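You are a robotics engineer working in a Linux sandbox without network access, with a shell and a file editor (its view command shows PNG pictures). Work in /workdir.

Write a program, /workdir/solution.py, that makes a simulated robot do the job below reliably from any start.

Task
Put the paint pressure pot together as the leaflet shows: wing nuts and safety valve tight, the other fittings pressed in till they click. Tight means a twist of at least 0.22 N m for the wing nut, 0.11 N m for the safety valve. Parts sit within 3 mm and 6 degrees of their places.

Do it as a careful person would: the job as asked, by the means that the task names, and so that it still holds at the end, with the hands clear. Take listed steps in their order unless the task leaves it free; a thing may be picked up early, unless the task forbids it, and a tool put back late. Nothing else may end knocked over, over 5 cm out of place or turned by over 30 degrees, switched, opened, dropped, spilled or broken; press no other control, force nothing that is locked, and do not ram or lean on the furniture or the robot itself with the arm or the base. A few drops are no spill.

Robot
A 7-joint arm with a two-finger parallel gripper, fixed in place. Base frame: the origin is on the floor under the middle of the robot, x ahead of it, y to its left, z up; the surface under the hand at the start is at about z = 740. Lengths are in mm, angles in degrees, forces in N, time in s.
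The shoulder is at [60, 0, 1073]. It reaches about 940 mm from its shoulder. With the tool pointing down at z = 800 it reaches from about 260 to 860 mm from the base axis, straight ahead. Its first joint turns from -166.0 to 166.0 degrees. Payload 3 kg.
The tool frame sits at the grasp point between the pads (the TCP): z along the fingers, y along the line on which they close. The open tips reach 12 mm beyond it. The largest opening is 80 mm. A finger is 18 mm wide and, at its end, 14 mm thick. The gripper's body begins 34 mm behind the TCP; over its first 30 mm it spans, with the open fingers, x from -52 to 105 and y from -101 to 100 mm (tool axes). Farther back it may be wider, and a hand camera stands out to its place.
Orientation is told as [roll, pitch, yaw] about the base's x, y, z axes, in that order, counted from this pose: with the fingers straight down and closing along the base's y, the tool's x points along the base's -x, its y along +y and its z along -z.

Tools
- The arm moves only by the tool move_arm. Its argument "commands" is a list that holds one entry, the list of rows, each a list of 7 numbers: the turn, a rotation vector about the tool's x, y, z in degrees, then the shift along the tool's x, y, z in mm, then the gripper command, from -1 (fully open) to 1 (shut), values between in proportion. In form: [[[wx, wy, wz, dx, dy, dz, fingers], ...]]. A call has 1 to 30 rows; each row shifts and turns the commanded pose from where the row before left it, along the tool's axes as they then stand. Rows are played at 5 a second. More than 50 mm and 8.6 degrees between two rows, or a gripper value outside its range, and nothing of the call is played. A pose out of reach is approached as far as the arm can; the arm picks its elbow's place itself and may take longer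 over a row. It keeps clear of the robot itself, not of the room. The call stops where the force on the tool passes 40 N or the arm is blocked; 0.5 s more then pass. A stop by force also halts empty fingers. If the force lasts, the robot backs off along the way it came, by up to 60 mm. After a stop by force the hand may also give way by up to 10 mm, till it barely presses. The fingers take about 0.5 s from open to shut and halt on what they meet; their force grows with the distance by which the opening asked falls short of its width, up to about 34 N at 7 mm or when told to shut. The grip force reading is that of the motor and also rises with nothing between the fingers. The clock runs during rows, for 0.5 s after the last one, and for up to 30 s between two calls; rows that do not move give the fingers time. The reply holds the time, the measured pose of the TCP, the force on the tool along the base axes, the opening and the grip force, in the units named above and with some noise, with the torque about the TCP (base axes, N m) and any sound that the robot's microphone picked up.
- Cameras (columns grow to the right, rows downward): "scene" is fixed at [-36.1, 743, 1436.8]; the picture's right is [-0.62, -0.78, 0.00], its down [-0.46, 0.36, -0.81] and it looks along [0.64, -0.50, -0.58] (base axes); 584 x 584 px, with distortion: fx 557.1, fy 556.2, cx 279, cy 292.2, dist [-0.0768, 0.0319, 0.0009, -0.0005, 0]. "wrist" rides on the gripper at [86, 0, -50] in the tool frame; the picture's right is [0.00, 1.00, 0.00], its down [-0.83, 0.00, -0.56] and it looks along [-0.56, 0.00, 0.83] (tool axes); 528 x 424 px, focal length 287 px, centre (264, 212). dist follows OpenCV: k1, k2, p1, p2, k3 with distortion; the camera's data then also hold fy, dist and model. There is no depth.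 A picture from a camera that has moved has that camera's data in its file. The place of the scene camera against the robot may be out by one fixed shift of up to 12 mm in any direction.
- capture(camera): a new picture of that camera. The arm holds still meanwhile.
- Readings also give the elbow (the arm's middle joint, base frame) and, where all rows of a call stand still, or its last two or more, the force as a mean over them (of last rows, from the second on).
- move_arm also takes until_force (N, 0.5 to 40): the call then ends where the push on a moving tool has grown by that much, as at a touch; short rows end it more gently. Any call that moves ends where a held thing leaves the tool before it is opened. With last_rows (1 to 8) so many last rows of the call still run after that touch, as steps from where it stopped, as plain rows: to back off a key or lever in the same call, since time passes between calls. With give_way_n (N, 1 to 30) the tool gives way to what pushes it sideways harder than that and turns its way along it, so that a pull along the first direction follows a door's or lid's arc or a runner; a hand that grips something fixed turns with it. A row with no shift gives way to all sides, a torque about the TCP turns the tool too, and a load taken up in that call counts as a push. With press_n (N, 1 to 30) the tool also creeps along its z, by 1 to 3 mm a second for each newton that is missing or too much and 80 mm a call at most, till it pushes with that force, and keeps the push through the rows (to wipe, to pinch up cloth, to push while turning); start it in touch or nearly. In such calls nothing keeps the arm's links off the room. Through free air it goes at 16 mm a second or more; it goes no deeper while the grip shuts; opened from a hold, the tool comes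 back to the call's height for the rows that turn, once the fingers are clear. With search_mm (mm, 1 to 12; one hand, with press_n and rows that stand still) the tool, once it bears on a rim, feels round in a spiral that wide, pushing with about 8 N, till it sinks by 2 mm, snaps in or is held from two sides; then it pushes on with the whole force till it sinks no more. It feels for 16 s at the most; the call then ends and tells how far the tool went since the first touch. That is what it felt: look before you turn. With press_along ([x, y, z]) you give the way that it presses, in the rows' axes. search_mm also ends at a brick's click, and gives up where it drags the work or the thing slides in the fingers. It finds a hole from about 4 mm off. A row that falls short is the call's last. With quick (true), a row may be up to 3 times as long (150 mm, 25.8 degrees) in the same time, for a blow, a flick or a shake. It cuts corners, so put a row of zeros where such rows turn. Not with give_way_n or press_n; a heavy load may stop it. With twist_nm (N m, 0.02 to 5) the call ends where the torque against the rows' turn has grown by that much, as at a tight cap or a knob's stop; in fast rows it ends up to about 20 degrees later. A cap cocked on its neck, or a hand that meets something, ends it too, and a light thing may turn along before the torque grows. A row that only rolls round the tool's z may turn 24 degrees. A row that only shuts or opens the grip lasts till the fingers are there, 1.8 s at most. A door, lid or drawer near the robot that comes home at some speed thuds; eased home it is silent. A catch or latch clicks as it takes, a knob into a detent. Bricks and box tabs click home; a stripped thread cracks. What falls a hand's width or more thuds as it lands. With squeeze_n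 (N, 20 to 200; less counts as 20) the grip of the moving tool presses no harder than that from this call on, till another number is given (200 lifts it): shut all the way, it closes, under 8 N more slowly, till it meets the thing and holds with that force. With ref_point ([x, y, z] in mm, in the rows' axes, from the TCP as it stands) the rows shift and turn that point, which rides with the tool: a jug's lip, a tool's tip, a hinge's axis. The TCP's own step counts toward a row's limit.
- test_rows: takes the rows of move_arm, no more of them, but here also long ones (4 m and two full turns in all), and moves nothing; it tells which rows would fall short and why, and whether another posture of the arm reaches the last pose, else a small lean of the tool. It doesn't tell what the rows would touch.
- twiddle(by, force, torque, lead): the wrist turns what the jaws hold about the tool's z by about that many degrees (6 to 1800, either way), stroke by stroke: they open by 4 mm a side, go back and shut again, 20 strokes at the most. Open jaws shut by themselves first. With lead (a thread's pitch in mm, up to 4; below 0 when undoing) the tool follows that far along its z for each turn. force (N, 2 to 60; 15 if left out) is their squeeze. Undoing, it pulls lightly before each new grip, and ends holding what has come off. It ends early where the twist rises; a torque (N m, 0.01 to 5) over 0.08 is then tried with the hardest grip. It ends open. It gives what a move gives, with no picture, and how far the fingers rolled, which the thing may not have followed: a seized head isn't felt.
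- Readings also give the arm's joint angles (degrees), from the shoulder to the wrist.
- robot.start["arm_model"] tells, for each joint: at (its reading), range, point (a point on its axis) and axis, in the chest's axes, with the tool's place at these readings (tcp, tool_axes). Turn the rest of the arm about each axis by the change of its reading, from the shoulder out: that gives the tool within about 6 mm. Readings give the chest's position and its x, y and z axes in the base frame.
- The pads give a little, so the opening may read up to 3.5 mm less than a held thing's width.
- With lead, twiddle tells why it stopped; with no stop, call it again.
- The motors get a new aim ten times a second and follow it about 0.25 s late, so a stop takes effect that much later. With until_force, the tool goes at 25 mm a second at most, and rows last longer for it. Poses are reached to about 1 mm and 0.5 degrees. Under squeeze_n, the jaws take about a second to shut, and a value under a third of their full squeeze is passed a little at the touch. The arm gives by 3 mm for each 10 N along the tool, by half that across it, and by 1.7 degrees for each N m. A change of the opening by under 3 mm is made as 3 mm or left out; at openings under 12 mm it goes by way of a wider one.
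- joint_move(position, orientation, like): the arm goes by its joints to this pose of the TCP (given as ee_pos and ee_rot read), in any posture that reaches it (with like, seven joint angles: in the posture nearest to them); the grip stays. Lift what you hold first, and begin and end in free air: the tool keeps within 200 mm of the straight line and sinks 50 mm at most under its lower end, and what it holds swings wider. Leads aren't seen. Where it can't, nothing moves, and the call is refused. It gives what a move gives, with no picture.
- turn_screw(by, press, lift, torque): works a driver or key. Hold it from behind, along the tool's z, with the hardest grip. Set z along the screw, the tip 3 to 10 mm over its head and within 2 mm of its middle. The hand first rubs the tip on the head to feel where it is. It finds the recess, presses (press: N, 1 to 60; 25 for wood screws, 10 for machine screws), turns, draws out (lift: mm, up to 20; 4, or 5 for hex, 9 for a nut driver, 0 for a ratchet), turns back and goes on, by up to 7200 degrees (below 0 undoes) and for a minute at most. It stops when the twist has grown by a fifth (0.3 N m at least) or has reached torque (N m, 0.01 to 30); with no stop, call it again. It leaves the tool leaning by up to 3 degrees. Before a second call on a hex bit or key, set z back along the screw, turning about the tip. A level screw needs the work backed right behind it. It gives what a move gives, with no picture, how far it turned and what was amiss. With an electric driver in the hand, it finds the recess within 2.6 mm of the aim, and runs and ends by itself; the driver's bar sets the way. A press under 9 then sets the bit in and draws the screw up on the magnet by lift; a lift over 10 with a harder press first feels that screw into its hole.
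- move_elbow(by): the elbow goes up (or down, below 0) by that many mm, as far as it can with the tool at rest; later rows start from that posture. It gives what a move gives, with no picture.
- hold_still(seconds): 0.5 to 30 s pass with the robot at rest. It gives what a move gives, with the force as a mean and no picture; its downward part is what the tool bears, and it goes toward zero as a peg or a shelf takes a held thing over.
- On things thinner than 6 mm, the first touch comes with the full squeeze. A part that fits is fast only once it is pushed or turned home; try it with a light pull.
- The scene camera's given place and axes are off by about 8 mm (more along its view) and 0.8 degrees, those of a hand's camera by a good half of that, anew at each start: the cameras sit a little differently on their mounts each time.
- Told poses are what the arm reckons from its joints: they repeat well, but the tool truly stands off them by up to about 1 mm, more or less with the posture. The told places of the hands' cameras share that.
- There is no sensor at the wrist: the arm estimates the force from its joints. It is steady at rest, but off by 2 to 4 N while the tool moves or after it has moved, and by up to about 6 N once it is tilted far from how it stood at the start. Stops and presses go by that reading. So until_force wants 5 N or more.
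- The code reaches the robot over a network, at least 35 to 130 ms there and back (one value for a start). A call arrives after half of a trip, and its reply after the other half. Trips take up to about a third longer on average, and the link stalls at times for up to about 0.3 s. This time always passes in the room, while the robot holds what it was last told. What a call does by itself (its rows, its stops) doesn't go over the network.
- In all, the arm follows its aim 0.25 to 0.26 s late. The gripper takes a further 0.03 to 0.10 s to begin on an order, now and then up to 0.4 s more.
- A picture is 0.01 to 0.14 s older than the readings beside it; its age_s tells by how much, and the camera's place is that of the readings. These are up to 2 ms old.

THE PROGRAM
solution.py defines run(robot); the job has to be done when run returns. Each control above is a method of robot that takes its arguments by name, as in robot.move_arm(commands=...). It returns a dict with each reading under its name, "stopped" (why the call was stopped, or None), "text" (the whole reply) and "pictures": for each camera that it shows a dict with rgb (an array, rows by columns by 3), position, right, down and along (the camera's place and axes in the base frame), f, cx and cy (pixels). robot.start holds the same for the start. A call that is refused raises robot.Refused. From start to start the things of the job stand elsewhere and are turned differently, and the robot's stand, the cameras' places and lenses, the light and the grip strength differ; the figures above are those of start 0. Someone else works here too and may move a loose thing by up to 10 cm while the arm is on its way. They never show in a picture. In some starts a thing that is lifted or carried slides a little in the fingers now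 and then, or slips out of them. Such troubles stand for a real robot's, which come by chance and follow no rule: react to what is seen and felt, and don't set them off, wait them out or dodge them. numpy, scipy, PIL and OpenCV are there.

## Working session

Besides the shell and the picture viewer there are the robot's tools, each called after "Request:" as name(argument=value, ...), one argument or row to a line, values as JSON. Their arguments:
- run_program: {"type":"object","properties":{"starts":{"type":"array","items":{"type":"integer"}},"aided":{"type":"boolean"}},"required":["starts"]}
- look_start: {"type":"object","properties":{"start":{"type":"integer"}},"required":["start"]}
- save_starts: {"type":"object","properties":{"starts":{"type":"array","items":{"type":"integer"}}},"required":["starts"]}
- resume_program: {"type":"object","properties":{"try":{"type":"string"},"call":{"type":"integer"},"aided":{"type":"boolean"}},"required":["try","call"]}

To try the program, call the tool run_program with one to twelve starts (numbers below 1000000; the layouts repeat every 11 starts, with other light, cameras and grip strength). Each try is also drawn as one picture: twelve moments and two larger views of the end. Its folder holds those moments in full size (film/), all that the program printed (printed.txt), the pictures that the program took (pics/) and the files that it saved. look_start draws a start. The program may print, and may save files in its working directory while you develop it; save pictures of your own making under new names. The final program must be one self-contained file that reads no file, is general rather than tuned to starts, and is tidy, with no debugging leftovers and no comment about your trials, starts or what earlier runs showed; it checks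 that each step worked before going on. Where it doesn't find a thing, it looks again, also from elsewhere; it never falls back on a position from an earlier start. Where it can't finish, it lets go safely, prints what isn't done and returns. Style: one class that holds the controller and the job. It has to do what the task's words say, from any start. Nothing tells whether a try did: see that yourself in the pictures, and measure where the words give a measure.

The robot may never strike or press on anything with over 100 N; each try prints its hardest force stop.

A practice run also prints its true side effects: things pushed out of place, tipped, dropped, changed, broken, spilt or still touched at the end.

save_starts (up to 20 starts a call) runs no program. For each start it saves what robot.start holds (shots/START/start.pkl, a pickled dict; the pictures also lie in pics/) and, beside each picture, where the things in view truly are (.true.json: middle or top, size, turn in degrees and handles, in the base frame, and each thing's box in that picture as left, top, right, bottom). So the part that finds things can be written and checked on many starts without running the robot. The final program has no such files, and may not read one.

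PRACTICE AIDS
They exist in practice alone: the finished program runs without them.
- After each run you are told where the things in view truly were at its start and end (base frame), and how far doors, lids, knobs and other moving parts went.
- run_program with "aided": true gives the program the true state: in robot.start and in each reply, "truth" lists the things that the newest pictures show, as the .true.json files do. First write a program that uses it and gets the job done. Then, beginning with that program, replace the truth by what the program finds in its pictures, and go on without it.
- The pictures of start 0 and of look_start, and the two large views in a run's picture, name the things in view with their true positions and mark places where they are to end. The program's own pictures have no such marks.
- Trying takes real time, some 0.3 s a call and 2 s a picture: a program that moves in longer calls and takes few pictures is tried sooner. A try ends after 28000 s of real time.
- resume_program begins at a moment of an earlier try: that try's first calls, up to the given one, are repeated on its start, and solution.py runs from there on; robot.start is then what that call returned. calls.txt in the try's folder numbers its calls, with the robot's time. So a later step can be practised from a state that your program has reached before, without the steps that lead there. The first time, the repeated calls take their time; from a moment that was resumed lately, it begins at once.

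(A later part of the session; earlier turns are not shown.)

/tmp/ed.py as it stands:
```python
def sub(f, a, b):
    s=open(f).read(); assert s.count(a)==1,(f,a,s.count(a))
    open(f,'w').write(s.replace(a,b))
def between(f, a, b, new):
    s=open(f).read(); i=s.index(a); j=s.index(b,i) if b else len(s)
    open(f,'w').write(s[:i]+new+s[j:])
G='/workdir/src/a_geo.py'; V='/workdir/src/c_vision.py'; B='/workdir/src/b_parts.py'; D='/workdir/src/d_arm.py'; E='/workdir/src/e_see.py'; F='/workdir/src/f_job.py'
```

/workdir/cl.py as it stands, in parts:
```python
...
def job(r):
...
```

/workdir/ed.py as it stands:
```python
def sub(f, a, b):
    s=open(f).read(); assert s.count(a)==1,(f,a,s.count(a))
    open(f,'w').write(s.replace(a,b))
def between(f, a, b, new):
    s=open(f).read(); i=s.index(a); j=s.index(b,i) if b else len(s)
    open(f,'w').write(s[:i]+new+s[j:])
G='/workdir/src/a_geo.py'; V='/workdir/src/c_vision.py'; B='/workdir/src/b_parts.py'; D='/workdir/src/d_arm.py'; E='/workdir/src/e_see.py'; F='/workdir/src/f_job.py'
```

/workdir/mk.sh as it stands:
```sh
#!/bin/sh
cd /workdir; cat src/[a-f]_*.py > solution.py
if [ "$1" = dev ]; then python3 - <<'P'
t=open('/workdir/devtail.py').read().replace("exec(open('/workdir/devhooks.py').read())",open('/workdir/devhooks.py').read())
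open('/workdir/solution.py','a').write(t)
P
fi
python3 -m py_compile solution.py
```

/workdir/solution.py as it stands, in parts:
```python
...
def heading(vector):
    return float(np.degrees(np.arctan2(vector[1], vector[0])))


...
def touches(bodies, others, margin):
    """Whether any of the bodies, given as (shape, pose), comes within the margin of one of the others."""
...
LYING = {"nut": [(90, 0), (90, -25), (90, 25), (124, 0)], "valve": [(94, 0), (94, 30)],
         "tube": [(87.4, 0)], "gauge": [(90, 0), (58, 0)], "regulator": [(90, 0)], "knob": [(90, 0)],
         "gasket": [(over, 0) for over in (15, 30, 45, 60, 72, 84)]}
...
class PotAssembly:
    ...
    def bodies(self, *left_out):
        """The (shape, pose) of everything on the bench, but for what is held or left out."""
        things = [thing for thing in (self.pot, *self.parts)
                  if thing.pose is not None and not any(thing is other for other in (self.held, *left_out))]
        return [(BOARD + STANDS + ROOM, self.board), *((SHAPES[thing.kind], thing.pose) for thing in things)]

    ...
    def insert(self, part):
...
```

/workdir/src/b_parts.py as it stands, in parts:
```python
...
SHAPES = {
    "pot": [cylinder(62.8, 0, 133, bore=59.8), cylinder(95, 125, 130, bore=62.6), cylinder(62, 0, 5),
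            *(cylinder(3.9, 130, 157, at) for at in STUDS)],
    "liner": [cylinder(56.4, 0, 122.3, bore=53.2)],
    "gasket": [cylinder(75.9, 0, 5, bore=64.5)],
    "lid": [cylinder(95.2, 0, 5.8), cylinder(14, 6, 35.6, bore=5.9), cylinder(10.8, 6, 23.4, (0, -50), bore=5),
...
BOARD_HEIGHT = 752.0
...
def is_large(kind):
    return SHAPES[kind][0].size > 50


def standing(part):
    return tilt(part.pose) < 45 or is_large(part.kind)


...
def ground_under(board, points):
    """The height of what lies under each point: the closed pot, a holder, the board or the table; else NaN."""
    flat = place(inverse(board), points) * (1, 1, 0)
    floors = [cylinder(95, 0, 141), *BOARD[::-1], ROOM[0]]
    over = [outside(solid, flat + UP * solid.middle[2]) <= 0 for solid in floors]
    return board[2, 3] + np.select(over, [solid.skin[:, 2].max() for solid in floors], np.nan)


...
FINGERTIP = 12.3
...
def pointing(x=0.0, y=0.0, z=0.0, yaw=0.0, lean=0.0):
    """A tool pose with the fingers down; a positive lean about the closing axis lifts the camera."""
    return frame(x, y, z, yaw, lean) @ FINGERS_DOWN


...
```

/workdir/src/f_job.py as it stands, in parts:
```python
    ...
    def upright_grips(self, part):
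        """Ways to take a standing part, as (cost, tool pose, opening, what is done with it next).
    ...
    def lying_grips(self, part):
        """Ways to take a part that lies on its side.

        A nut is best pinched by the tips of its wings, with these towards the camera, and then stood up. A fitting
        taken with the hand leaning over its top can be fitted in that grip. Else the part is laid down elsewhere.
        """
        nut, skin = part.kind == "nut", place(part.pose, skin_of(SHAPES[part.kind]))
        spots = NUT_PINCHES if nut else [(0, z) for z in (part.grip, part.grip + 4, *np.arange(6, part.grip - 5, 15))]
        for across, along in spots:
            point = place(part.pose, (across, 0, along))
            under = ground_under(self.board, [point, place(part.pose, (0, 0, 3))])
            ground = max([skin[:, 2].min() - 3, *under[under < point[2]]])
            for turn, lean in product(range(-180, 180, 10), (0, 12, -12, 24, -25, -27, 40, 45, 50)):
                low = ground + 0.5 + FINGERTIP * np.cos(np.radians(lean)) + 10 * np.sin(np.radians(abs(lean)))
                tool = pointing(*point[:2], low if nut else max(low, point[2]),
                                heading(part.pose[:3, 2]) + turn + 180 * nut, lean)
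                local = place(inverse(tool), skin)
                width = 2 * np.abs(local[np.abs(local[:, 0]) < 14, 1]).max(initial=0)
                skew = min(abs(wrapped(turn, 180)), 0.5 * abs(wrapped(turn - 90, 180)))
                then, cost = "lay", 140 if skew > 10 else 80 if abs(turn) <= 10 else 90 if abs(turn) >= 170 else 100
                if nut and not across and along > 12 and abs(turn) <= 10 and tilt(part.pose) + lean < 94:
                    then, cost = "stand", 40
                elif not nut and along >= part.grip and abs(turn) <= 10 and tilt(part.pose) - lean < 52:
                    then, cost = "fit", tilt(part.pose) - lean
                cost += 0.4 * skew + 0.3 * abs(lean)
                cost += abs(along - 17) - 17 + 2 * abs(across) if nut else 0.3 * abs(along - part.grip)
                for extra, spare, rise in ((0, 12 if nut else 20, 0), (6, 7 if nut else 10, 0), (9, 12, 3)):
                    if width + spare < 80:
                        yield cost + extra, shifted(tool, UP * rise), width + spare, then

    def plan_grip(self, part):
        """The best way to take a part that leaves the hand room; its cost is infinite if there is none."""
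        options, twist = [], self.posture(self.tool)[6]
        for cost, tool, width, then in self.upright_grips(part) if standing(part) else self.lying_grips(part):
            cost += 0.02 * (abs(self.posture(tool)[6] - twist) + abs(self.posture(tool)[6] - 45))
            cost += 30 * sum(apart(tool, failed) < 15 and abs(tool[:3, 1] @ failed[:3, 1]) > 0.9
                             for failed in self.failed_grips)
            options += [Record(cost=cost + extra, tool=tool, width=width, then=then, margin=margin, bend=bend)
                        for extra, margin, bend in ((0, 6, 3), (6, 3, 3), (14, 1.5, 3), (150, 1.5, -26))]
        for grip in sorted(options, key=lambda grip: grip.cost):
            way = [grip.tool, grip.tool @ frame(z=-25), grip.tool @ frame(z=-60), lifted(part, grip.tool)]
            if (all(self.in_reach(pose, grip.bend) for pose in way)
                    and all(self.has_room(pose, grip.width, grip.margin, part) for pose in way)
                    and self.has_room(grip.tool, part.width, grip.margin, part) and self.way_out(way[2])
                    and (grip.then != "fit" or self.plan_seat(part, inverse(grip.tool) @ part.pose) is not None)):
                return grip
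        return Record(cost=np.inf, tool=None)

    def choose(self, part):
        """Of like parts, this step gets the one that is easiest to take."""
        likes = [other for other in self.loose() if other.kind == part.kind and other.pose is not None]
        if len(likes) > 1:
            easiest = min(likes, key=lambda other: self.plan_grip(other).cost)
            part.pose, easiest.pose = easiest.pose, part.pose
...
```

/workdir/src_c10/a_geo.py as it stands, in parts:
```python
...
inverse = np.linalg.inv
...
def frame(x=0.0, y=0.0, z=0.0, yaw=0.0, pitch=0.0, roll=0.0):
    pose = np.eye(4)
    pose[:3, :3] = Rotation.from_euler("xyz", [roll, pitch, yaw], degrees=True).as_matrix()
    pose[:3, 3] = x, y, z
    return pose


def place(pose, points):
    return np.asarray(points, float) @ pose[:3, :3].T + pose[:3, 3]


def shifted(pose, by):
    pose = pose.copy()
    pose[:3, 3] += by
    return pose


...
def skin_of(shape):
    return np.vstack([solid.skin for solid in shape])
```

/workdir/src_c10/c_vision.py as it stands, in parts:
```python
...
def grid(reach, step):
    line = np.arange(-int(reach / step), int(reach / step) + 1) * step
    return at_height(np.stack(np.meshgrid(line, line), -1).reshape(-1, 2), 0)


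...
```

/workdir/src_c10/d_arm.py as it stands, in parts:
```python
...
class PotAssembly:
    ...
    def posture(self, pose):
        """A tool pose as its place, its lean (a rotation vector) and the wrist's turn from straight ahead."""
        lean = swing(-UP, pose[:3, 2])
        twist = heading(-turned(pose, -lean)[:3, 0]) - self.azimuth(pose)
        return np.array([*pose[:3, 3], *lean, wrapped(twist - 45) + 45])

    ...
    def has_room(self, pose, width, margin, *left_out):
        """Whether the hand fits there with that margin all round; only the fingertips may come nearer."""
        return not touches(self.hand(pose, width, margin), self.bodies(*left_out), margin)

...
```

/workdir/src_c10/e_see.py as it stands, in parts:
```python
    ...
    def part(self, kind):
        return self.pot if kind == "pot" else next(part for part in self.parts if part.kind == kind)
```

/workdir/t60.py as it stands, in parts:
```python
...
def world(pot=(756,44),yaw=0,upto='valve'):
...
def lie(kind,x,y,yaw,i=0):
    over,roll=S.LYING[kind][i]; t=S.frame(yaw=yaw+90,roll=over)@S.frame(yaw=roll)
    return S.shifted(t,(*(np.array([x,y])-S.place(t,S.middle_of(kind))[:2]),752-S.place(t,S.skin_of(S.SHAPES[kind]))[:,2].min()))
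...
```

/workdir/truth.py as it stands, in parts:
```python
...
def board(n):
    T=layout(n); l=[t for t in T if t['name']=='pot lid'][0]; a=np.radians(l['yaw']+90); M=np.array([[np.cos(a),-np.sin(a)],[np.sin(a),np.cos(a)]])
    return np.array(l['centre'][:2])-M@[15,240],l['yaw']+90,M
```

```bash
cd /workdir; ls runs | wc -l; grep -l "can't get at" runs/*/printed.txt | while read f; do echo "$f: $(grep -c "can't get at" $f) $(grep "can't get at" $f | sed 's/.*get at//' | sort -u | tr '\n' ' ') | $(grep -E "^Not done|put together" $f)"; done; echo; grep -H "^Not done" runs/0[345]*/printed.txt; cat use.sh; cat devhooks0.py
```

```text
150
runs/026_start32/printed.txt: 12  the nut  the {part.kind}")  | 
runs/026_start41/printed.txt: 8  the gasket  the {part.kind}")  | 
runs/028_start41/printed.txt: 1  the liner  | Not done: liner, gasket, lid, nut, nut, nut, nut, valve, tube, gauge, regulator, knob.
runs/033_start60/printed.txt: 1  the tube  | Not done: nut, nut, nut, nut, tube, gauge, regulator, knob.
runs/034_start69/printed.txt: 5  the tube  | Not done: nut, nut, nut, nut, tube, gauge, regulator, knob.
runs/035_start76/printed.txt: 2  the gasket  | Not done: gasket, nut, nut, nut, nut, valve, tube.
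runs/036_start79/printed.txt: 7  the nut  | Not done: nut, valve, tube, gauge, regulator, knob.
runs/038_start81/printed.txt: 7  the nut  | Not done: nut, valve, tube, gauge, regulator, knob.
runs/042_start84/printed.txt: 2  the nut  | Not done: nut, valve, tube, gauge, regulator, knob.
runs/049_start151/printed.txt: 6  the nut  | Not done: nut, valve, tube, gauge, regulator, knob.
runs/052_start178/printed.txt: 6  the valve  | Not done: valve, tube, gauge, regulator, knob.

runs/032_start59/printed.txt:Not done: regulator, knob.
runs/033_start60/printed.txt:Not done: nut, nut, nut, nut, tube, gauge, regulator, knob.
runs/033_start62/printed.txt:Not done: nut, nut, nut, nut, tube, gauge, regulator, knob.
runs/034_start68/printed.txt:Not done: nut, nut, nut, nut, tube, gauge, regulator, knob.
runs/034_start69/printed.txt:Not done: nut, nut, nut, nut, tube, gauge, regulator, knob.
runs/035_start71/printed.txt:Not done: gasket, nut, nut, nut, nut, valve, knob.
runs/035_start76/printed.txt:Not done: gasket, nut, nut, nut, nut, valve, tube.
runs/036_start79/printed.txt:Not done: nut, valve, tube, gauge, regulator, knob.
runs/038_start81/printed.txt:Not done: nut, valve, tube, gauge, regulator, knob.
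runs/038_start84/printed.txt:Not done: nut, valve, tube, gauge, regulator, knob.
runs/042_start84/printed.txt:Not done: nut, valve, tube, gauge, regulator, knob.
runs/044_start129/printed.txt:Not done: nut, nut, nut, valve, tube, gauge, regulator, knob.
runs/048_start132/printed.txt:Not done: gauge, regulator, knob.
runs/049_start151/printed.txt:Not done: nut, valve, tube, gauge, regulator, knob.
runs/052_start178/printed.txt:Not done: valve, tube, gauge, regulator, knob.
#!/bin/sh
# use.sh HOOKFILE : build dev solution with that hook file
python3 - "$1" <<'Q'
import sys
t=open('/workdir/'+sys.argv[1]).read().replace("exec(open('/workdir/devhooks0.py').read())",open('/workdir/devhooks0.py').read())
open('/workdir/devhooks.py','w').write(t)
Q
/workdir/mk.sh dev
import builtins
LOG = open('log.txt', 'w')
def say(s, *a, loud=False):
    line = ' '.join(str(x) for x in ('[%d]' % s.robot.n, *a))
    print(line, file=LOG, flush=True); print('#', line, file=s.robot.log, flush=True)
    if loud: print(line, flush=True)
Dev.say = say
def trace(name, after):
    base = getattr(PotAssembly, name)
    def f(s, *a, **k):
        try: r = base(s, *a, **k)
        except RuntimeError as e:
            if not getattr(e, 'told', 0): s.say('TROUBLE in', name, e); e.told = 1
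            raise
        s.say(name, *after(s, r, *a)); return r
    setattr(Dev, name, f)
def rel(s, part, T): return (inverse(s.seat_of(part)) @ T)
trace('calibrate', lambda s, r: (desc(s.pot.pose), s.err('pot', s.pot.pose), 'camera', s.camera[:3, 3]))
trace('survey', lambda s, r, *a: ['%s %s;' % (p.kind, None if p.pose is None else (place(inverse(s.board), p.pose[:3, 3]).round().tolist(), round(tilt(p.pose)))) for p in s.parts if not p.placed])
trace('refit', lambda s, r, p, *a: (p.kind, '%.2f' % r[0], desc(r[1])))
trace('hunt', lambda s, r, p, *a: (p.kind, np.round([x[0] for x in r[:6]], 2).tolist()))
trace('locate', lambda s, r, p: (p.kind, r, desc(p.pose), s.err(p.kind, p.pose)))
trace('plan_grip', lambda s, r, p: (p.kind, '%.0f' % r.cost, r.tool is not None and (s.posture(r.tool), round(r.width), r.then, r.margin)))
trace('look_for', lambda s, r, p: (p.kind, desc(p.pose), s.err(p.kind, p.pose)))
trace('pick', lambda s, r, p, g: (p.kind, 'op', s.opening, 'hold', s.hold[:3, 3], s.hold[:3, 2].round(2).tolist()))
trace('look_at_hold', lambda s, r, v: ('%.2f' % r, s.hold[:3, 3], swing(-UP, s.hold[:3, 2]), s.err(s.held.kind, v.tool @ s.hold)))
trace('look_at_pot', lambda s, r, v: (desc(s.pot.pose), s.err('pot', s.pot.pose)))
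trace('stand_up', lambda s, r, p: (desc(p.pose),))
trace('put_down', lambda s, r: ())
trace('bring', lambda s, r, p: (desc(rel(s, p, s.tool @ s.hold)),))
trace('lower', lambda s, r, p: (desc(rel(s, p, s.tool @ s.hold)), s.reply['ft_force']))
trace('press_home', lambda s, r, p: (desc(rel(s, p, s.tool @ s.hold)), s.reply['ft_force']))
trace('tighten', lambda s, r, p, *a: (p.kind, desc(p.pose), 'tight %s turned %.0f' % (r, p.turned)))
trace('feel_twist', lambda s, r, *a: ('%.2f' % r,))
trace('sight', lambda s, r, p: (p.kind, desc(r), s.err(p.kind, None if r is None else s.seat_of(p) @ r)))
trace('inspect', lambda s, r, p, *a: (p.kind,))
trace('feel_for_seat', lambda s, r, p, *a: (p.kind, s.off_seat(p)))
trace('set_aside', lambda s, r: ())
_assemble = PotAssembly.assemble
def assemble(s, p):
    if p.done: return
    _assemble(s, p); s.save(p.kind)
Dev.assemble = assemble
def dev_run(s):
    if s.board is not None: s.calibrate = lambda: None; s.survey_ = True
    s.run()
Dev.dev_run = dev_run
def persist(s, step, *a):
    if s.__dict__.pop('calibrate', None): return
    if s.__dict__.pop('survey_', None): return
    PotAssembly.persist(s, step, *a)
    if step.__name__ == 'f' and not a and s.surveys == 1 and not any(p.placed for p in s.parts): s.save('survey')
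Dev.persist = persist
```

```bash
cd /workdir && cat devtail.py; ls *.py *.sh; ls runs/042_start84 runs/038_start81 runs/036_start79 runs/050_start151; for f in $(ls -t devhooks*.py | head -4); do echo "== $f"; [ $f != devhooks.py -a $f != devhooks0.py ] && head -40 $f; done
```

```text
# ======== DEV TAIL
import pickle, time, os, traceback
np.set_printoptions(precision=1, suppress=True, linewidth=200)
SKIP = ('text', 'time_s', 'ee_pos', 'ee_rot', 'ft_force', 'wrist_torque', 'opening', 'gripper_force', 'joint angles', 'elbow',
        "joints allow a turn about the tool's z of", 'chest position', 'chest axes', 'pictures', 'truth', 'mean force', 'stops so far')
NAMES = dict(pot='pressure pot', liner='pot liner', gasket='lid gasket', lid='pot lid', nut='wing nut', valve='safety valve',
             tube='pickup tube', gauge='pressure gauge', regulator='air regulator', knob='regulator knob')
def desc(T):
    return 'None' if T is None else '%s t%.1f y%.1f' % (T[:3, 3], tilt(T), heading(T[:3, 0]))
class Spy:
    def __init__(s, robot): s.r = robot; s.start = robot.start; s.Refused = robot.Refused; s.n = 0; s.truth = []; s.log = open('moves.txt', 'w')
    def __getattr__(s, name):
        def call(**k):
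            s.n += 1
            l = getattr(s.r, name)(**k); s.last = l
            if l.get('truth') is not None: s.truth = l['truth']
            if 'ee_pos' in l:
                print(s.n, name[:4], len(k['commands'][0]) if 'commands' in k else '', {a: b for a, b in k.items() if a != 'commands'} or '', 't', l['time_s'], l['ee_pos'], l['ee_rot'], 'F', l['ft_force'], 'T', l['wrist_torque'], 'op', l['opening'], l['gripper_force'],
                      np.round(l['joint angles']).astype(int).tolist(), {a: str(b)[:90] for a, b in l.items() if a not in SKIP and b is not None} or '', file=s.log, flush=True)
            else: print(s.n, name, str(l.get('text'))[:150].replace('\n', ' ') if name != 'capture' else '', file=s.log, flush=True)
            return l
        return call
class Dev(PotAssembly):
    depth = 0
    def say(s, *a):
        print('[%d]' % s.robot.n, *a, flush=True); print('#', *a, file=s.robot.log, flush=True)
    def look(s, *a, **k):
        v = super().look(*a, **k); l = s.robot.last
        pickle.dump(dict(l['pictures']['wrist'], pose=(v.tool[:3, 3], v.tool[:3, :3]), opening=s.opening, truth=l.get('truth'), mount=inverse(make_view(l['pictures']['wrist']).pose) @ v.pose, board=s.board,
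                         things=[(t.kind, t.pose) for t in [s.pot, *s.parts]], held=s.held and s.held.kind, hold=s.hold), open('v%04d.pkl' % s.robot.n, 'wb'))
        return v
    def err(s, kind, T):
        if T is None: return ''
        P = skin_of(SHAPES[kind]); c = place(T, (P.min(0) + P.max(0)) / 2)
        L = [t for t in s.robot.truth if t['name'] == NAMES[kind]]
        if not L: return ''
        t = min(L, key=lambda t: norm(t['centre'] - c))
        return 'ERR %s (true t%s y%s)' % (c - t['centre'], t['tilt'], t['yaw'])
    def save(s, tag):
        pickle.dump({k: v for k, v in s.__dict__.items() if k != 'robot'}, open('state%04d.pkl' % s.robot.n, 'wb')); s.say('STATE', tag, 't', s.reply['time_s'], 'cpu %.0f' % time.process_time())
exec(open('/workdir/devhooks.py').read())
def run(robot):
    spy = Spy(robot)
    if 'arm_model' in robot.start and robot.start['time_s'] < 0.2: job = Dev(spy)
    elif 'fresh' in globals(): job = fresh(spy)
    else:
        t, n, f = min((l.split() for l in open('/workdir/resume.txt')), key=lambda l: abs(float(l[0]) - robot.start['time_s']))
        job = Dev.__new__(Dev); job.__dict__.update(pickle.load(open(f, 'rb'))); [(vars(p).setdefault('hints', []), vars(p).setdefault('bare_spots', [])) for p in job.parts]; job.camera = job.camera @ job.__dict__.pop('mount', np.eye(4)); job.robot = spy; spy.n = int(n); job.note(robot.start); job.width = job.opening
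    try: job.dev_run()
    except Exception: print(traceback.format_exc()[-900:])
cl.py
devhooks.py
devhooks0.py
devhooks_cl.py
devhooks_drop.py
devhooks_fall.py
devhooks_pinch.py
devhooks_r.py
devtail.py
dv.py
ed.py
kin.py
lg.sh
lg2.sh
lib0.py
m1.py
m2.py
m3.py
m4.py
meas.py
mk.sh
mock.py
mock2.py
mock3.py
mock3_c6.py
mock4.py
mock_c6.py
mont.py
ortho.py
shapefit.py
show.sh
sol_v1.py
sol_v2.py
sol_v3.py
solution.py
sum.sh
t1.py
t10.py
t11.py
t12.py
t13.py
t14.py
t15.py
t16.py
t17.py
t18.py
t19.py
t2.py
t20.py
t21.py
t22.py
t23.py
t24.py
t25.py
t26.py
t27.py
t28.py
t29.py
t3.py
t30.py
t31.py
t32.py
t33.py
t34.py
t35.py
t36.py
t37.py
t38.py
t39.py
t4.py
t40.py
t41.py
t42.py
t43.py
t44.py
t45.py
t46.py
t47.py
t48.py
t49.py
t5.py
t50.py
t51.py
t52.py
t53.py
t6.py
t60.py
t61.py
t7.py
t8.py
t9.py
truth.py
use.sh
x1.py
runs/036_start79:
calls.txt
film
film.png
log.txt
moves.txt
pics
printed.txt
solution.py
state0025.pkl
state0048.pkl
state0091.pkl
state0106.pkl
state0180.pkl
state0303.pkl
state0439.pkl
v0003.pkl
v0005.pkl
v0007.pkl
v0009.pkl
v0011.pkl
v0013.pkl
v0015.pkl
v0017.pkl
v0019.pkl
v0021.pkl
v0023.pkl
v0025.pkl
v0027.pkl
v0033.pkl
v0035.pkl
v0039.pkl
v0043.pkl
v0048.pkl
v0050.pkl
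v0057.pkl
v0059.pkl
v0066.pkl
v0068.pkl
v0070.pkl
v0076.pkl
v0084.pkl
v0086.pkl
v0091.pkl
v0093.pkl
v0099.pkl
v0101.pkl
v0106.pkl
v0108.pkl
v0129.pkl
v0136.pkl
v0138.pkl
v0180.pkl
v0182.pkl
v0194.pkl
v0196.pkl
v0198.pkl
v0200.pkl
v0219.pkl
v0221.pkl
v0223.pkl
v0225.pkl
v0227.pkl
v0246.pkl
v0248.pkl
v0258.pkl
v0260.pkl
v0303.pkl
v0305.pkl
v0307.pkl
v0309.pkl
v0311.pkl
v0314.pkl
v0334.pkl
v0336.pkl
v0345.pkl
v0350.pkl
v0352.pkl
v0354.pkl
v0357.pkl
v0371.pkl
v0390.pkl
v0392.pkl
v0399.pkl
v0401.pkl
v0439.pkl
v0441.pkl
v0444.pkl
v0447.pkl
v0449.pkl
v0451.pkl
v0453.pkl
v0455.pkl
v0458.pkl
v0461.pkl
v0463.pkl
v0465.pkl
v0467.pkl
v0469.pkl
v0472.pkl
v0475.pkl
v0477.pkl
v0479.pkl
v0481.pkl
v0483.pkl

runs/038_start81:
calls.txt
film
film.png
log.txt
moves.txt
pics
printed.txt
solution.py
state0025.pkl
state0048.pkl
state0065.pkl
state0082.pkl
state0150.pkl
state0274.pkl
state0545.pkl
v0003.pkl
v0005.pkl
v0007.pkl
v0009.pkl
v0011.pkl
v0013.pkl
v0015.pkl
v0017.pkl
v0019.pkl
v0021.pkl
v0023.pkl
v0025.pkl
v0027.pkl
v0034.pkl
v0036.pkl
v0041.pkl
v0044.pkl
v0048.pkl
v0050.pkl
v0056.pkl
v0058.pkl
v0065.pkl
v0067.pkl
v0074.pkl
v0076.pkl
v0082.pkl
v0084.pkl
v0100.pkl
v0107.pkl
v0109.pkl
v0150.pkl
v0152.pkl
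v0165.pkl
v0167.pkl
v0169.pkl
v0172.pkl
v0187.pkl
v0189.pkl
v0191.pkl
v0193.pkl
v0195.pkl
v0209.pkl
v0225.pkl
v0227.pkl
v0234.pkl
v0236.pkl
v0274.pkl
v0276.pkl
v0294.pkl
v0296.pkl
v0313.pkl
v0315.pkl
v0334.pkl
v0336.pkl
v0344.pkl
v0346.pkl
v0406.pkl
v0408.pkl
v0411.pkl
v0413.pkl
v0415.pkl
v0417.pkl
v0419.pkl
v0433.pkl
v0448.pkl
v0450.pkl
v0452.pkl
v0454.pkl
v0456.pkl
v0471.pkl
v0492.pkl
v0494.pkl
v0501.pkl
v0503.pkl
v0545.pkl
v0547.pkl
v0550.pkl
v0553.pkl
v0555.pkl
v0557.pkl
v0559.pkl
v0561.pkl
v0564.pkl
v0567.pkl
v0569.pkl
v0571.pkl
v0573.pkl
v0575.pkl
v0578.pkl
v0581.pkl
v0583.pkl
v0585.pkl
v0587.pkl
v0589.pkl

runs/042_start84:
calls.txt
film
film.png
log.txt
moves.txt
pics
printed.txt
solution.py
state0049.pkl
state0085.pkl
state0110.pkl
state0161.pkl
state0251.pkl
state0346.pkl
state0430.pkl
v0005.pkl
v0009.pkl
v0013.pkl
v0017.pkl
v0021.pkl
v0025.pkl
v0029.pkl
v0033.pkl
v0037.pkl
v0041.pkl
v0045.pkl
v0049.pkl
v0053.pkl
v0062.pkl
v0066.pkl
v0072.pkl
v0078.pkl
v0085.pkl
v0089.pkl
v0098.pkl
v0102.pkl
v0110.pkl
v0114.pkl
v0122.pkl
v0129.pkl
v0133.pkl
v0137.pkl
v0141.pkl
v0150.pkl
v0154.pkl
v0161.pkl
v0165.pkl
v0187.pkl
v0191.pkl
v0200.pkl
v0204.pkl
v0247.pkl
v0251.pkl
v0255.pkl
v0280.pkl
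v0292.pkl
v0296.pkl
v0346.pkl
v0350.pkl
v0375.pkl
v0384.pkl
v0388.pkl
v0426.pkl
v0430.pkl
v0434.pkl
v0449.pkl
v0453.pkl
v0458.pkl
v0463.pkl
v0482.pkl
v0486.pkl
v0508.pkl
v0520.pkl
v0524.pkl
v0532.pkl
v0543.pkl
v0551.pkl
v0555.pkl
v0559.pkl
v0564.pkl
v0568.pkl
v0572.pkl
v0576.pkl
v0581.pkl
v0594.pkl
v0598.pkl
v0602.pkl
v0606.pkl
v0609.pkl
v0613.pkl
v0617.pkl
v0621.pkl
v0625.pkl
v0629.pkl
v0633.pkl
v0637.pkl
v0641.pkl
v0645.pkl
v0649.pkl
v0653.pkl
v0657.pkl
v0661.pkl
v0665.pkl
v0669.pkl
v0673.pkl
v0678.pkl
v0682.pkl
v0686.pkl
v0690.pkl
v0695.pkl
v0700.pkl
v0704.pkl
v0708.pkl
v0712.pkl
v0716.pkl
v0720.pkl
v0724.pkl
v0728.pkl
v0732.pkl
v0736.pkl
v0740.pkl
v0744.pkl
v0748.pkl
v0752.pkl
v0756.pkl
v0759.pkl
v0763.pkl
v0767.pkl
v0771.pkl
v0776.pkl
v0780.pkl
v0784.pkl
v0788.pkl
v0793.pkl
v0797.pkl
v0801.pkl
v0805.pkl
v0809.pkl
v0814.pkl
v0818.pkl
v0822.pkl
v0827.pkl
v0831.pkl
v0835.pkl
v0839.pkl
v0843.pkl
v0847.pkl
v0851.pkl
v0855.pkl
v0859.pkl
v0863.pkl
v0867.pkl
v0871.pkl
v0875.pkl
v0879.pkl
v0883.pkl
v0887.pkl
v0891.pkl
v0895.pkl
v0899.pkl
v0903.pkl
v0907.pkl
v0910.pkl
v0914.pkl
v0918.pkl
v0922.pkl
v0926.pkl
v0930.pkl
v0934.pkl
v0938.pkl
v0942.pkl
v0946.pkl
v0950.pkl
v0954.pkl
v0958.pkl
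v0962.pkl
v0966.pkl
v0970.pkl
v0974.pkl
v0978.pkl
v0984.pkl
v0988.pkl
v0992.pkl
v0996.pkl
v1000.pkl
v1004.pkl
v1008.pkl
v1012.pkl
v1016.pkl
v1020.pkl
v1024.pkl
v1028.pkl
v1031.pkl
v1035.pkl
v1039.pkl
v1043.pkl
v1047.pkl

runs/050_start151:
calls.txt
film
film.png
log.txt
moves.txt
pics
printed.txt
solution.py
state0417.pkl
v0352.pkl
v0356.pkl
v0367.pkl
v0369.pkl
v0376.pkl
v0378.pkl
v0417.pkl
== devhooks.py
== devhooks_r.py
exec(open('/workdir/devhooks0.py').read())
def dev_run(s):
    for p in s.parts[7:]: p.done = True
    s.calibrate = lambda: None; s.survey_ = True
    s.run()
Dev.dev_run = dev_run
== devhooks_cl.py
exec(open('/workdir/devhooks0.py').read())
def fresh(spy):
    run_, k, n, stop = open('/workdir/cl.txt').read().split()
    job = Dev.__new__(Dev); job.robot = spy; spy.n = int(n); job.clicked = False; job.note(spy.start)
    job.shoulder = np.array([60., 0, 1073]); job.camera, job.board = pickle.load(open('/workdir/cal_%s.pkl' % run_, 'rb'))
    job.width = job.opening; job.surveys = 0; job.failed_grips = []; job.held = job.hold = None
    job.pot = Record(kind='pot', pose=job.board)
    job.parts = [Record(kind=kind, pose=None, last_seen=None, hints=[], bare_spots=[], placed=False, done=False, turned=0.0, **vars(how)) for kind, how in LEAFLET]
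    for p in job.parts[:int(k)]: p.pose = job.seat_of(p); p.placed = p.done = True
    PotAssembly.persist(job, job.survey)
    for p in job.parts[int(stop):]: p.done = True
    return job
== devhooks0.py
```

```bash
cd /workdir && cp -r src src_c12 && cat devhooks_drop.py devhooks_fall.py cl.py; cat cl.txt; grep -n "def lying_grips" -A 52 src/f_job.py | head -5; grep -n "def lifted" -B8 -A4 src/b_parts.py
```

```text
import builtins
LOG = open('log.txt', 'w')
def say(s, *a, loud=False):
    line = ' '.join(str(x) for x in ('[%d]' % s.robot.n, *a))
    print(line, file=LOG, flush=True); print('#', line, file=s.robot.log, flush=True)
    if loud: print(line, flush=True)
Dev.say = say
def trace(name, after):
    base = getattr(PotAssembly, name)
    def f(s, *a, **k):
        try: r = base(s, *a, **k)
        except RuntimeError as e:
            if not getattr(e, 'told', 0): s.say('TROUBLE in', name, e); e.told = 1
            raise
        s.say(name, *after(s, r, *a)); return r
    setattr(Dev, name, f)
def rel(s, part, T): return (inverse(s.seat_of(part)) @ T)
trace('calibrate', lambda s, r: (desc(s.pot.pose), s.err('pot', s.pot.pose), 'mount', s.mount[:3, 3], turn_of(s.mount).round(2).tolist()))
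trace('survey', lambda s, r, *a: ['%s %s;' % (p.kind, None if p.pose is None else (place(inverse(s.board), p.pose[:3, 3]).round().tolist(), round(tilt(p.pose)))) for p in s.parts if not p.placed])
trace('refit', lambda s, r, p, *a: (p.kind, '%.2f' % r[0], desc(r[1])))
trace('hunt', lambda s, r, p, *a: (p.kind, np.round([x[0] for x in r[:6]], 2).tolist()))
trace('locate', lambda s, r, p: (p.kind, r, desc(p.pose), s.err(p.kind, p.pose)))
trace('plan_grip', lambda s, r, p: (p.kind, '%.0f' % r[0], r[1] is not None and s.posture(r[1]), r[2]))
trace('pick', lambda s, r, p: (p.kind, 'op', s.opening, 'hold', s.hold[:3, 3], s.hold[:3, 2].round(2).tolist()))
trace('look_at_hold', lambda s, r, v: ('%.2f' % r, s.hold[:3, 3], swing(-UP, s.hold[:3, 2]), s.err(s.held.kind, v.tool @ s.hold)))
trace('look_at_pot', lambda s, r, v: (desc(s.pot.pose), s.err('pot', s.pot.pose)))
trace('stand_up', lambda s, r, p: (desc(p.pose),))
trace('put_down', lambda s, r: ())
trace('bring', lambda s, r, p: (desc(rel(s, p, s.tool @ s.hold)),))
trace('lower', lambda s, r, p: (desc(rel(s, p, s.tool @ s.hold)), s.reply['ft_force']))
trace('press_home', lambda s, r, p: (desc(rel(s, p, s.tool @ s.hold)), s.reply['ft_force']))
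trace('tighten', lambda s, r, p, *a: (p.kind, desc(p.pose), 'tight %s turned %.0f' % (r, p.turned)))
trace('feel_twist', lambda s, r, *a: ('%.2f' % r,))
trace('sight', lambda s, r, p: (p.kind, desc(r), s.err(p.kind, None if r is None else s.seat_of(p) @ r)))
trace('inspect', lambda s, r, p, *a: (p.kind,))
trace('set_aside', lambda s, r: ())
_assemble = PotAssembly.assemble
def assemble(s, p):
    _assemble(s, p); s.steps = s.steps[1:]; s.save(p.kind)
Dev.assemble = assemble
def dev_run(s):
    if s.board is not None: s.calibrate = lambda: None; s.survey_ = True
    s.run()
Dev.dev_run = dev_run
def persist(s, step, *a):
    if s.__dict__.pop('calibrate', None): return
    if s.__dict__.pop('survey_', None): return
    PotAssembly.persist(s, step, *a)
    if step.__name__ == 'f' and not a and s.surveys == 1 and not any(p.taken for p in s.parts): s.save('survey')
Dev.persist = persist
import sys; sys.path.insert(0, '/workdir')
import truth as TR
def truepose(kind, t):
    R = frame(yaw=t['yaw'] + (0 if kind == 'nut' else 90), roll=t['tilt'] if kind == 'nut' else 0)
    return shifted(R, np.array(t['centre']) - R[:3, :3] @ middle_of(kind))
def from_truth(s):
    T0 = s.robot.start['truth']; n = min(range(11), key=lambda n: sum(min([norm(np.subtract(t['centre'], u['centre'])) for u in TR.layout(n) if u['name'] == t['name']] or [0]) for t in T0))
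    c, yaw, _ = TR.board(n); s.board = s.pot.pose = frame(*c, 752, yaw); T = TR.layout(n); nuts = [t for t in T if t['name'] == 'wing nut']
    for p in s.parts:
        if p.kind in HOLDERS and p.kind!='gauge': p.pose = s.board @ frame(*HOLDERS[p.kind])
        else:
            L = [nuts.pop()] if p.kind == 'nut' and nuts else [t for t in T if t['name'] == NAMES[p.kind] and p.kind != 'nut']
            p.pose = truepose(p.kind, L[0]) if L else None
    return n
def dev_run(s):
    n = from_truth(s); rng = np.random.default_rng(int(s.robot.start['pictures']['scene']['rgb'].sum()))
    s.plan_seat = lambda *a: s.tool
    s.move(s.overhead(s.board[:3, 3], 1090))
    for kind, xy in (('liner', (0, -330)), ('valve', (-60, -330)), ('tube', (-90, -100)), ('gauge', (-70, -280)), ('regulator', (-80, -200)), ('knob', (-110, 100))):
        p = s.part(kind)
        try:
            _, tool, s.width = s.plan_grip(p); s.travel(shifted(tool, UP * 25)); s.creep(tool, pace=5); s.set_fingers(p.shut); s.held, s.hold = p, inverse(s.tool) @ p.pose
            s.move(shifted(s.tool, UP * 75))
            goal = turned(shifted(s.tool, (*(place(s.board, (*xy, 0)) - s.tool[:3, 3])[:2], 0)), np.append(rng.normal(0, 5, 2), 0))
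            s.move(s.drawn_in(goal)); at = place(inverse(s.board), (s.tool @ s.hold)[:3, 3]); s.let_go(1); p.pose = None
            s.move(s.overhead(s.tool[:3, 3], 1090, 0)); s.robot.hold_still(seconds=2); s.look()
            T = s.robot.truth; s.robot.capture(camera='scene'); t = [t for t in T + s.robot.truth if t['name'] == NAMES[kind]]
            print(kind, at.round(), '->', t and (place(inverse(s.board), t[0]['centre']).round(), t[0]['tilt']))
        except Exception as e: print(kind, repr(e)); s.held = None
    s.surveys = 0
    for y in (-390, -130, 130):
        s.move(s.drawn_in(raised_to(s.board @ pointing(-170, y), 1000))); s.look()
Dev.dev_run = dev_run
exec(open('/workdir/devhooks0.py').read())
DROPS = {'liner': 1, 'gasket': 1, 'lid': 1, 'valve': 0, 'tube': 1, 'gauge': 1, 'regulator': 1, 'knob': 2}
SKIPS = ('nut', 'valve')
_bring = Dev.bring
def bring(s, p):
    if DROPS.get(p.kind) and p.on != p.kind:
        DROPS[p.kind] -= 1; s.dropping = p
    return _bring(s, p)
Dev.bring = bring
_rows = PotAssembly.rows
def rows(s, poses):
    R = _rows(s, poses); p = getattr(s, 'dropping', None)
    if p is not None and len(R) > 6:
        s.dropping = None; rng = np.random.default_rng(s.robot.n + int(time.time()))
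        k = int(rng.integers(0, max(1, min(len(R) - 5, int(.6 * len(R))))))
        for r in R[k:k + 3]: r[6] = 1 - (s.opening + 0.6 * p.spare) / 40
        R = R[:k + 3] + [[0, 0, 0, 0, 0, 0, R[-1][6]]] * 4
        s.say('DROP', p.kind, 'row', k, 'of', len(R), place(inverse(s.board), poses[k][:3, 3]))
    return R
Dev.rows = rows
_asm = Dev.assemble
def assemble2(s, p):
    if p.kind in SKIPS:
        if p.kind == 'nut' and not p.done: s.fake = getattr(s, 'fake', []) + [(SHAPES['nut'], s.seat_of(p))]
        return
    s.tries = getattr(s, 'tries', {}); s.tries[p.kind] = s.tries.get(p.kind, 0) + 1
    if s.tries[p.kind] > 4 + (p.kind == 'knob') and p.kind != 'lid':
        if s.held: s.set_aside()
        return s.say('GIVE UP', p.kind, loud=True)
    if p.kind == 'knob' and not s.part('regulator').done: return
    _asm(s, p)
Dev.assemble = assemble2
_room = PotAssembly.has_room
Dev.has_room = lambda s, pose, width, margin, *a: _room(s, pose, width, margin, *a) and not touches(s.hand(pose, width, margin), getattr(s, 'fake', []), margin)
"""views of a clean run, with its calibration redone offline"""
from dv import *
import re,os
exec(compile(''.join(open(f).read() for f in sorted(glob.glob('/workdir/src/[d-f]_*.py'))),'x','exec'))
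def pic(r,n,cam='wrist'):
    d=json.load(open('/workdir/runs/%s/pics/%03d_%s.json'%(r,n,cam))); d['rgb']=cv2.imread('/workdir/runs/%s/pics/%03d_%s.png'%(r,n,cam))[...,::-1]; return d
def bursts(r):
    ns=sorted(int(re.search(r'(\d+)_wrist',f)[1]) for f in glob.glob('/workdir/runs/%s/pics/*_wrist.png'%r)); B=[]
    for n in ns[1:]:
        if B and B[-1][-1]==n-1: B[-1].append(n)
        else: B.append([n])
    return B
NOM=np.eye(4); NOM[:3,:3]=np.array([[0,1,0],[-0.829,0,-0.5592],[-0.5592,0,0.829]]).T; NOM[:3,3]=86,0,-50
def cview(s,r,n,opening=52):
    b=next(b for b in bursts(r) if n in b); P=[pic(r,k) for k in b]; v=make_view({**P[-1],'rgb':np.mean([p['rgb'] for p in P],0)})
    v.tool=v.pose@inverse(s.nominal); v.pose=v.tool@s.camera; v.screens=[(fingers(opening-1),v.tool),(PALM[:1],v.tool)]; return v
def job(r):
    f='/tmp/cal_%s.pkl'%r
    s=PotAssembly.__new__(PotAssembly); s.shoulder=np.array([60.,0,1073]); s.surveys=1; s.bare_spots=[]; s.failed_grips=[]; s.held=s.hold=None; s.width=s.opening=80.; s.clicked=False
    s.pot=Record(kind='pot',pose=None); s.parts=[Record(kind=k,pose=None,last_seen=None,hints=[],bare_spots=[],placed=False,done=False,turned=0.,**vars(h)) for k,h in LEAFLET]
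    v0=make_view(pic(r,0)); s.nominal=NOM.copy(); s.nominal[:3,:3]=(frame(yaw=heading(-(v0.pose@inverse(NOM))[:3,0])).T@FINGERS_DOWN*0+np.eye(4))[:3,:3]@NOM[:3,:3]
    s.camera=s.nominal; s.tool=v0.pose@inverse(NOM)
    if os.path.exists(f): s.camera,s.board=pickle.load(open(f,'rb')); s.pot.pose=s.board; return s
    B=iter(bursts(r)); s.look=lambda: cview(s,r,next(B)[0],80); s.move=lambda *a,**k:None
    s.find_board=lambda: find_bench(make_view(pic(r,1,'scene')),s.shoulder)
    s.calibrate(); del s.look,s.move,s.find_board
    pickle.dump((s.camera,s.board),open(f,'wb')); return s
044_start130 5 350 7
43:    def lying_grips(self, part):
44-        """Ways to take a part that lies on its side.
45-
46-        A nut is best pinched by the tips of its wings, with these towards the camera, and then stood up. A fitting
47-        taken with the hand leaning over its top can be fitted in that grip. Else the part is laid down elsewhere.
147-            for outline in (pad, shank) for side in (1, -1)]
148-
149-
150-def pointing(x=0.0, y=0.0, z=0.0, yaw=0.0, lean=0.0):
151-    """A tool pose with the fingers down; a positive lean about the closing axis lifts the camera."""
152-    return frame(x, y, z, yaw, lean) @ FINGERS_DOWN
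153-
154-
155:def lifted(part, tool):
156-    """Where the tool goes first with a part: straight up if it stands, maybe in a holder; else back the way it came."""
157-    return shifted(tool, UP * 20) if standing(part) else tool @ frame(z=-36)
```

```bash
cd /workdir && python3 - <<'EOF'
exec(open('/workdir/ed.py').read())
sub(B,'''def lifted(part, tool):''','''def tip_depth(lean):
    """How far below the TCP the fingertips end at that lean, with a little to spare."""
    return 0.5 + FINGERTIP * np.cos(np.radians(lean)) + 10 * np.sin(np.radians(abs(lean)))


def width_round(points):
    """The least opening at which the fingers pass on both sides of points given in the tool's axes."""
    return 2 * np.abs(points[np.abs(points[:, 0]) < 14, 1]).max(initial=0)


def lifted(part, tool):''')
sub(F,'''                low = ground + 0.5 + FINGERTIP * np.cos(np.radians(lean)) + 10 * np.sin(np.radians(abs(lean)))
''','''                low = ground + tip_depth(lean)
''')
sub(F,'''                local = place(inverse(tool), skin)
                width = 2 * np.abs(local[np.abs(local[:, 0]) < 14, 1]).max(initial=0)
''','''                width = width_round(place(inverse(tool), skin))
''')
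sub(F,'''    def plan_grip(self, part):
        """The best way to take a part that leaves the hand room; its cost is infinite if there is none."""
        options, twist = [], self.posture(self.tool)[6]
        for cost, tool, width, then in self.upright_grips(part) if standing(part) else self.lying_grips(part):
''','''    def edge_grips(self, part):
        """Ways to catch a hemmed-in part by any bit of it, to draw it out and lay it down elsewhere."""
        skin = place(part.pose, skin_of(SHAPES[part.kind]))
        middle, ground = skin.mean(0), max(skin[:, 2].min(), *ground_under(self.board, skin).clip(max=BOARD_HEIGHT))
        for yaw, lean in product(range(0, 360, 10), (0, 6, -6, 12, -12, 20, -20, -27, 30, 40, 50)):
            centred = pointing(*middle[:2], max(middle[2], ground + tip_depth(lean)), yaw, lean)
            for shift in grid(48, 4):
                tool, local = shifted(centred, shift), (skin - shift - centred[:3, 3]) @ centred[:3, :3]
                bite, width = local[(np.abs(local[:, 0]) < 7) & (local[:, 2] < 10), 1], width_round(local) + 8
                if len(bite) > 7 and width < 80 and self.has_room(tool, width, 1.5, part):
                    yield 500 - 200 * len(bite) / len(skin) + abs(bite.mean()), tool, width, "lay"

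    def best_grip(self, part, grips):
        """The cheapest of the grips that leaves the hand room; its cost is infinite if there is none."""
        options, twist = [], self.posture(self.tool)[6]
        for cost, tool, width, then in grips:
''')
sub(F,'''        return Record(cost=np.inf, tool=None)

''','''        return Record(cost=np.inf, tool=None)

    def plan_grip(self, part):
        grip = self.best_grip(part, self.upright_grips(part) if standing(part) else self.lying_grips(part))
        return grip if grip.tool is not None or is_large(part.kind) else self.best_grip(part, self.edge_grips(part))

''')
EOF
./mk.sh; cat > t62.py <<'EOF'
from t60 import *
def show(A,v,g):
    if g.tool is None: return 'NONE'
    loc=S.place(S.inverse(g.tool),S.place(v.pose,S.skin_of(S.SHAPES[v.kind]))); b=(abs(loc[:,0])<7)&(loc[:,2]<10)
    return 'cost %.0f post %s w %.0f m %s bite %d/%d y %.0f..%.0f mid %s'%(g.cost,A.posture(g.tool).round(),g.width,g.margin,b.sum(),len(b),loc[b,1].min(),loc[b,1].max(),loc.mean(0).round())
if __name__=='__main__':
  for yaw in (165,345,75):
    A=world(); A.part('gauge').pose=S.frame(573,-64,752); v=A.part('valve'); v.pose=lie('valve',688,-81,yaw)
    t=time.time(); g=A.plan_grip(v); print(yaw,show(A,v,g),'%.0f s'%(time.time()-t),flush=True)
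EOF
timeout 560 python3 t62.py
```

```text
165 cost 493 post [713. -92. 768.  23.  19.  -0. -42.] w 52 m 3 bite 18/197 y -16..5 mid [ 21. -14.  18.] 46 s
345 cost 476 post [695. -98. 768.  31.  26.  -0. -41.] w 55 m 1.5 bite 55/197 y -3..23 mid [ 8.  7. 14.] 45 s
75 cost 512 post [ 701. -102.  768.   23.   19.   -0.  -41.] w 44 m 1.5 bite 9/197 y -13..5 mid [20.  6. 18.] 45 s
```

```bash
cd /workdir && python3 - <<'EOF'
exec(open('/workdir/ed.py').read())
sub(F,"skin.mean(0), max(skin[:, 2].min(), *ground_under(self.board, skin).clip(max=BOARD_HEIGHT))","skin.mean(0), max(skin[:, 2].min(), BOARD_HEIGHT)")
EOF
./mk.sh; cp solution.py /tmp/sol_new.py
python3 - <<'EOF'
import sys; sys.path.insert(0,'/workdir')
from cl import *
s=job('052_start178'); print(s.board[:3,3],heading(s.board[:3,0]),s.camera[:3,3])
EOF
cp /tmp/cal_052_start178.pkl . ; echo "052_start178 7 535 8" > cl.txt
cat > t63.py <<'EOF'
from t62 import *
rng=np.random.default_rng(int(sys.argv[2])); n=0
while n<200:
    kind=rng.choice(['nut','nut','valve','gauge','regulator','knob'])
    pot,yaw=[((756,44),0),((656,145),0),((806,95),0),((706,95),0),((432,566),45)][rng.integers(5)]
    A=world(pot,yaw,kind); v=A.part(kind); r,a=rng.uniform(75,170),rng.uniform(90,290)
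    xy=S.place(A.board,(r*np.cos(np.radians(a)),r*np.sin(np.radians(a)),0))
    v.pose=lie(kind,*xy[:2],rng.uniform(0,360),rng.integers(len(S.LYING[kind])))
    if S.touches([(S.SHAPES[kind],S.shifted(v.pose,S.UP*1))],A.bodies(v),0): continue
    n+=1; t=time.time(); g=A.plan_grip(v)
    print(kind,pot,'r %.0f a %.0f'%(r,a),'plain' if g.cost<300 else show(A,v,g),'%.0f s'%(time.time()-t),flush=True)
EOF
(timeout 900 python3 t63.py /tmp/sol_new.py 1 > /tmp/cov1.txt 2>&1 &) ; ./use.sh devhooks_cl.py
```

```text
Traceback (most recent call last):
  File "<stdin>", line 3, in <module>
  File "/workdir/cl.py", line 26, in job
    s.calibrate(); del s.look,s.move,s.find_board
    ~~~~~~~~~~~^^
  File "x", line 219, in calibrate
  File "x", line 201, in overhead
AttributeError: 'PotAssembly' object has no attribute 'board'. Did you mean: 'load'?
cp: cannot stat '/tmp/cal_052_start178.pkl': No such file or directory
```

Request:
resume_program(
  try="052_start178",
  call=535,
  aided=true,
)

```text
start 178: the program crashed; ended at 1091 s after 0 calls; force stops 0; side effects: none; picture: runs/053_start178/film.png
truly, at the start (base frame, mm): pot liner middle [778.0, -345.0, 813.0], turned -49.0 degrees; lid gasket middle [796.0, -155.0, 766.0], turned -90.0 degrees; pot lid middle [771.0, 285.0, 782.0], turned -90.0 degrees; wing nut middle [547.0, 423.0, 760.0], turned -126.0 degrees; wing nut middle [558.0, 339.0, 760.0], turned 68.0 degrees; wing nut middle [633.0, 383.0, 760.0], turned 101.0 degrees; wing nut middle [536.0, 503.0, 750.0], turned 115.0 degrees; pickup tube middle [606.0, -125.0, 837.0], turned -90.0 degrees; air regulator middle [606.0, -190.0, 789.0], turned -90.0 degrees; regulator knob middle [543.0, 151.0, 763.0], turned 174.0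 degrees; pressure gauge middle [573.0, -64.0, 773.0], turned -153.0 degrees; safety valve middle [606.0, -325.0, 785.0], turned -90.0 degrees; pressure pot middle [756.0, 45.0, 831.0], turned -90.0 degrees; paint pot board middle [721.0, 45.0, 776.0], turned -90.0 degrees
truly, at the end (base frame, mm): pot lid middle [756.0, 44.0, 905.0], turned -92.0 degrees; wing nut middle [813.0, -16.0, 904.0], turned 19.0 degrees; wing nut middle [696.0, -13.0, 904.0], turned 8.0 degrees; wing nut middle [699.0, 105.0, 904.0], turned 5.0 degrees; wing nut middle [816.0, 102.0, 904.0], turned 21.0 degrees; pickup tube middle [606.0, -125.0, 837.0], turned -90.0 degrees; air regulator middle [606.0, -190.0, 789.0], turned -90.0 degrees; regulator knob middle [543.0, 151.0, 763.0], turned 174.0 degrees; pressure gauge middle [573.0, -64.0, 773.0], turned -153.0 degrees; safety valve middle [688.0, -81.0, 763.0], turned 66.0 degrees; pressure pot middle [756.0, 44.0, 831.0], turned -91.0 degrees; paint pot board middle [721.0, 45.0, 776.0], turned -90.0 degrees
Traceback (most recent call last):
  File "solution.py", line 1678, in run
    elif 'fresh' in globals(): job = fresh(spy)
                                     ~~~~~^^^^^
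  File "solution.py", line 1666, in fresh
    job.shoulder = np.array([60., 0, 1073]); job.camera, job.board = pickle.load(open('/workdir/cal_%s.pkl' % run_, 'rb'))
                                                                                 ~~~~^^^^^^^^^^^^^^^^^^^^^^^^^^^^^^^^^^^^
FileNotFoundError: [Errno 2] No such file or directory: '/workdir/cal_052_start178.pkl'
```

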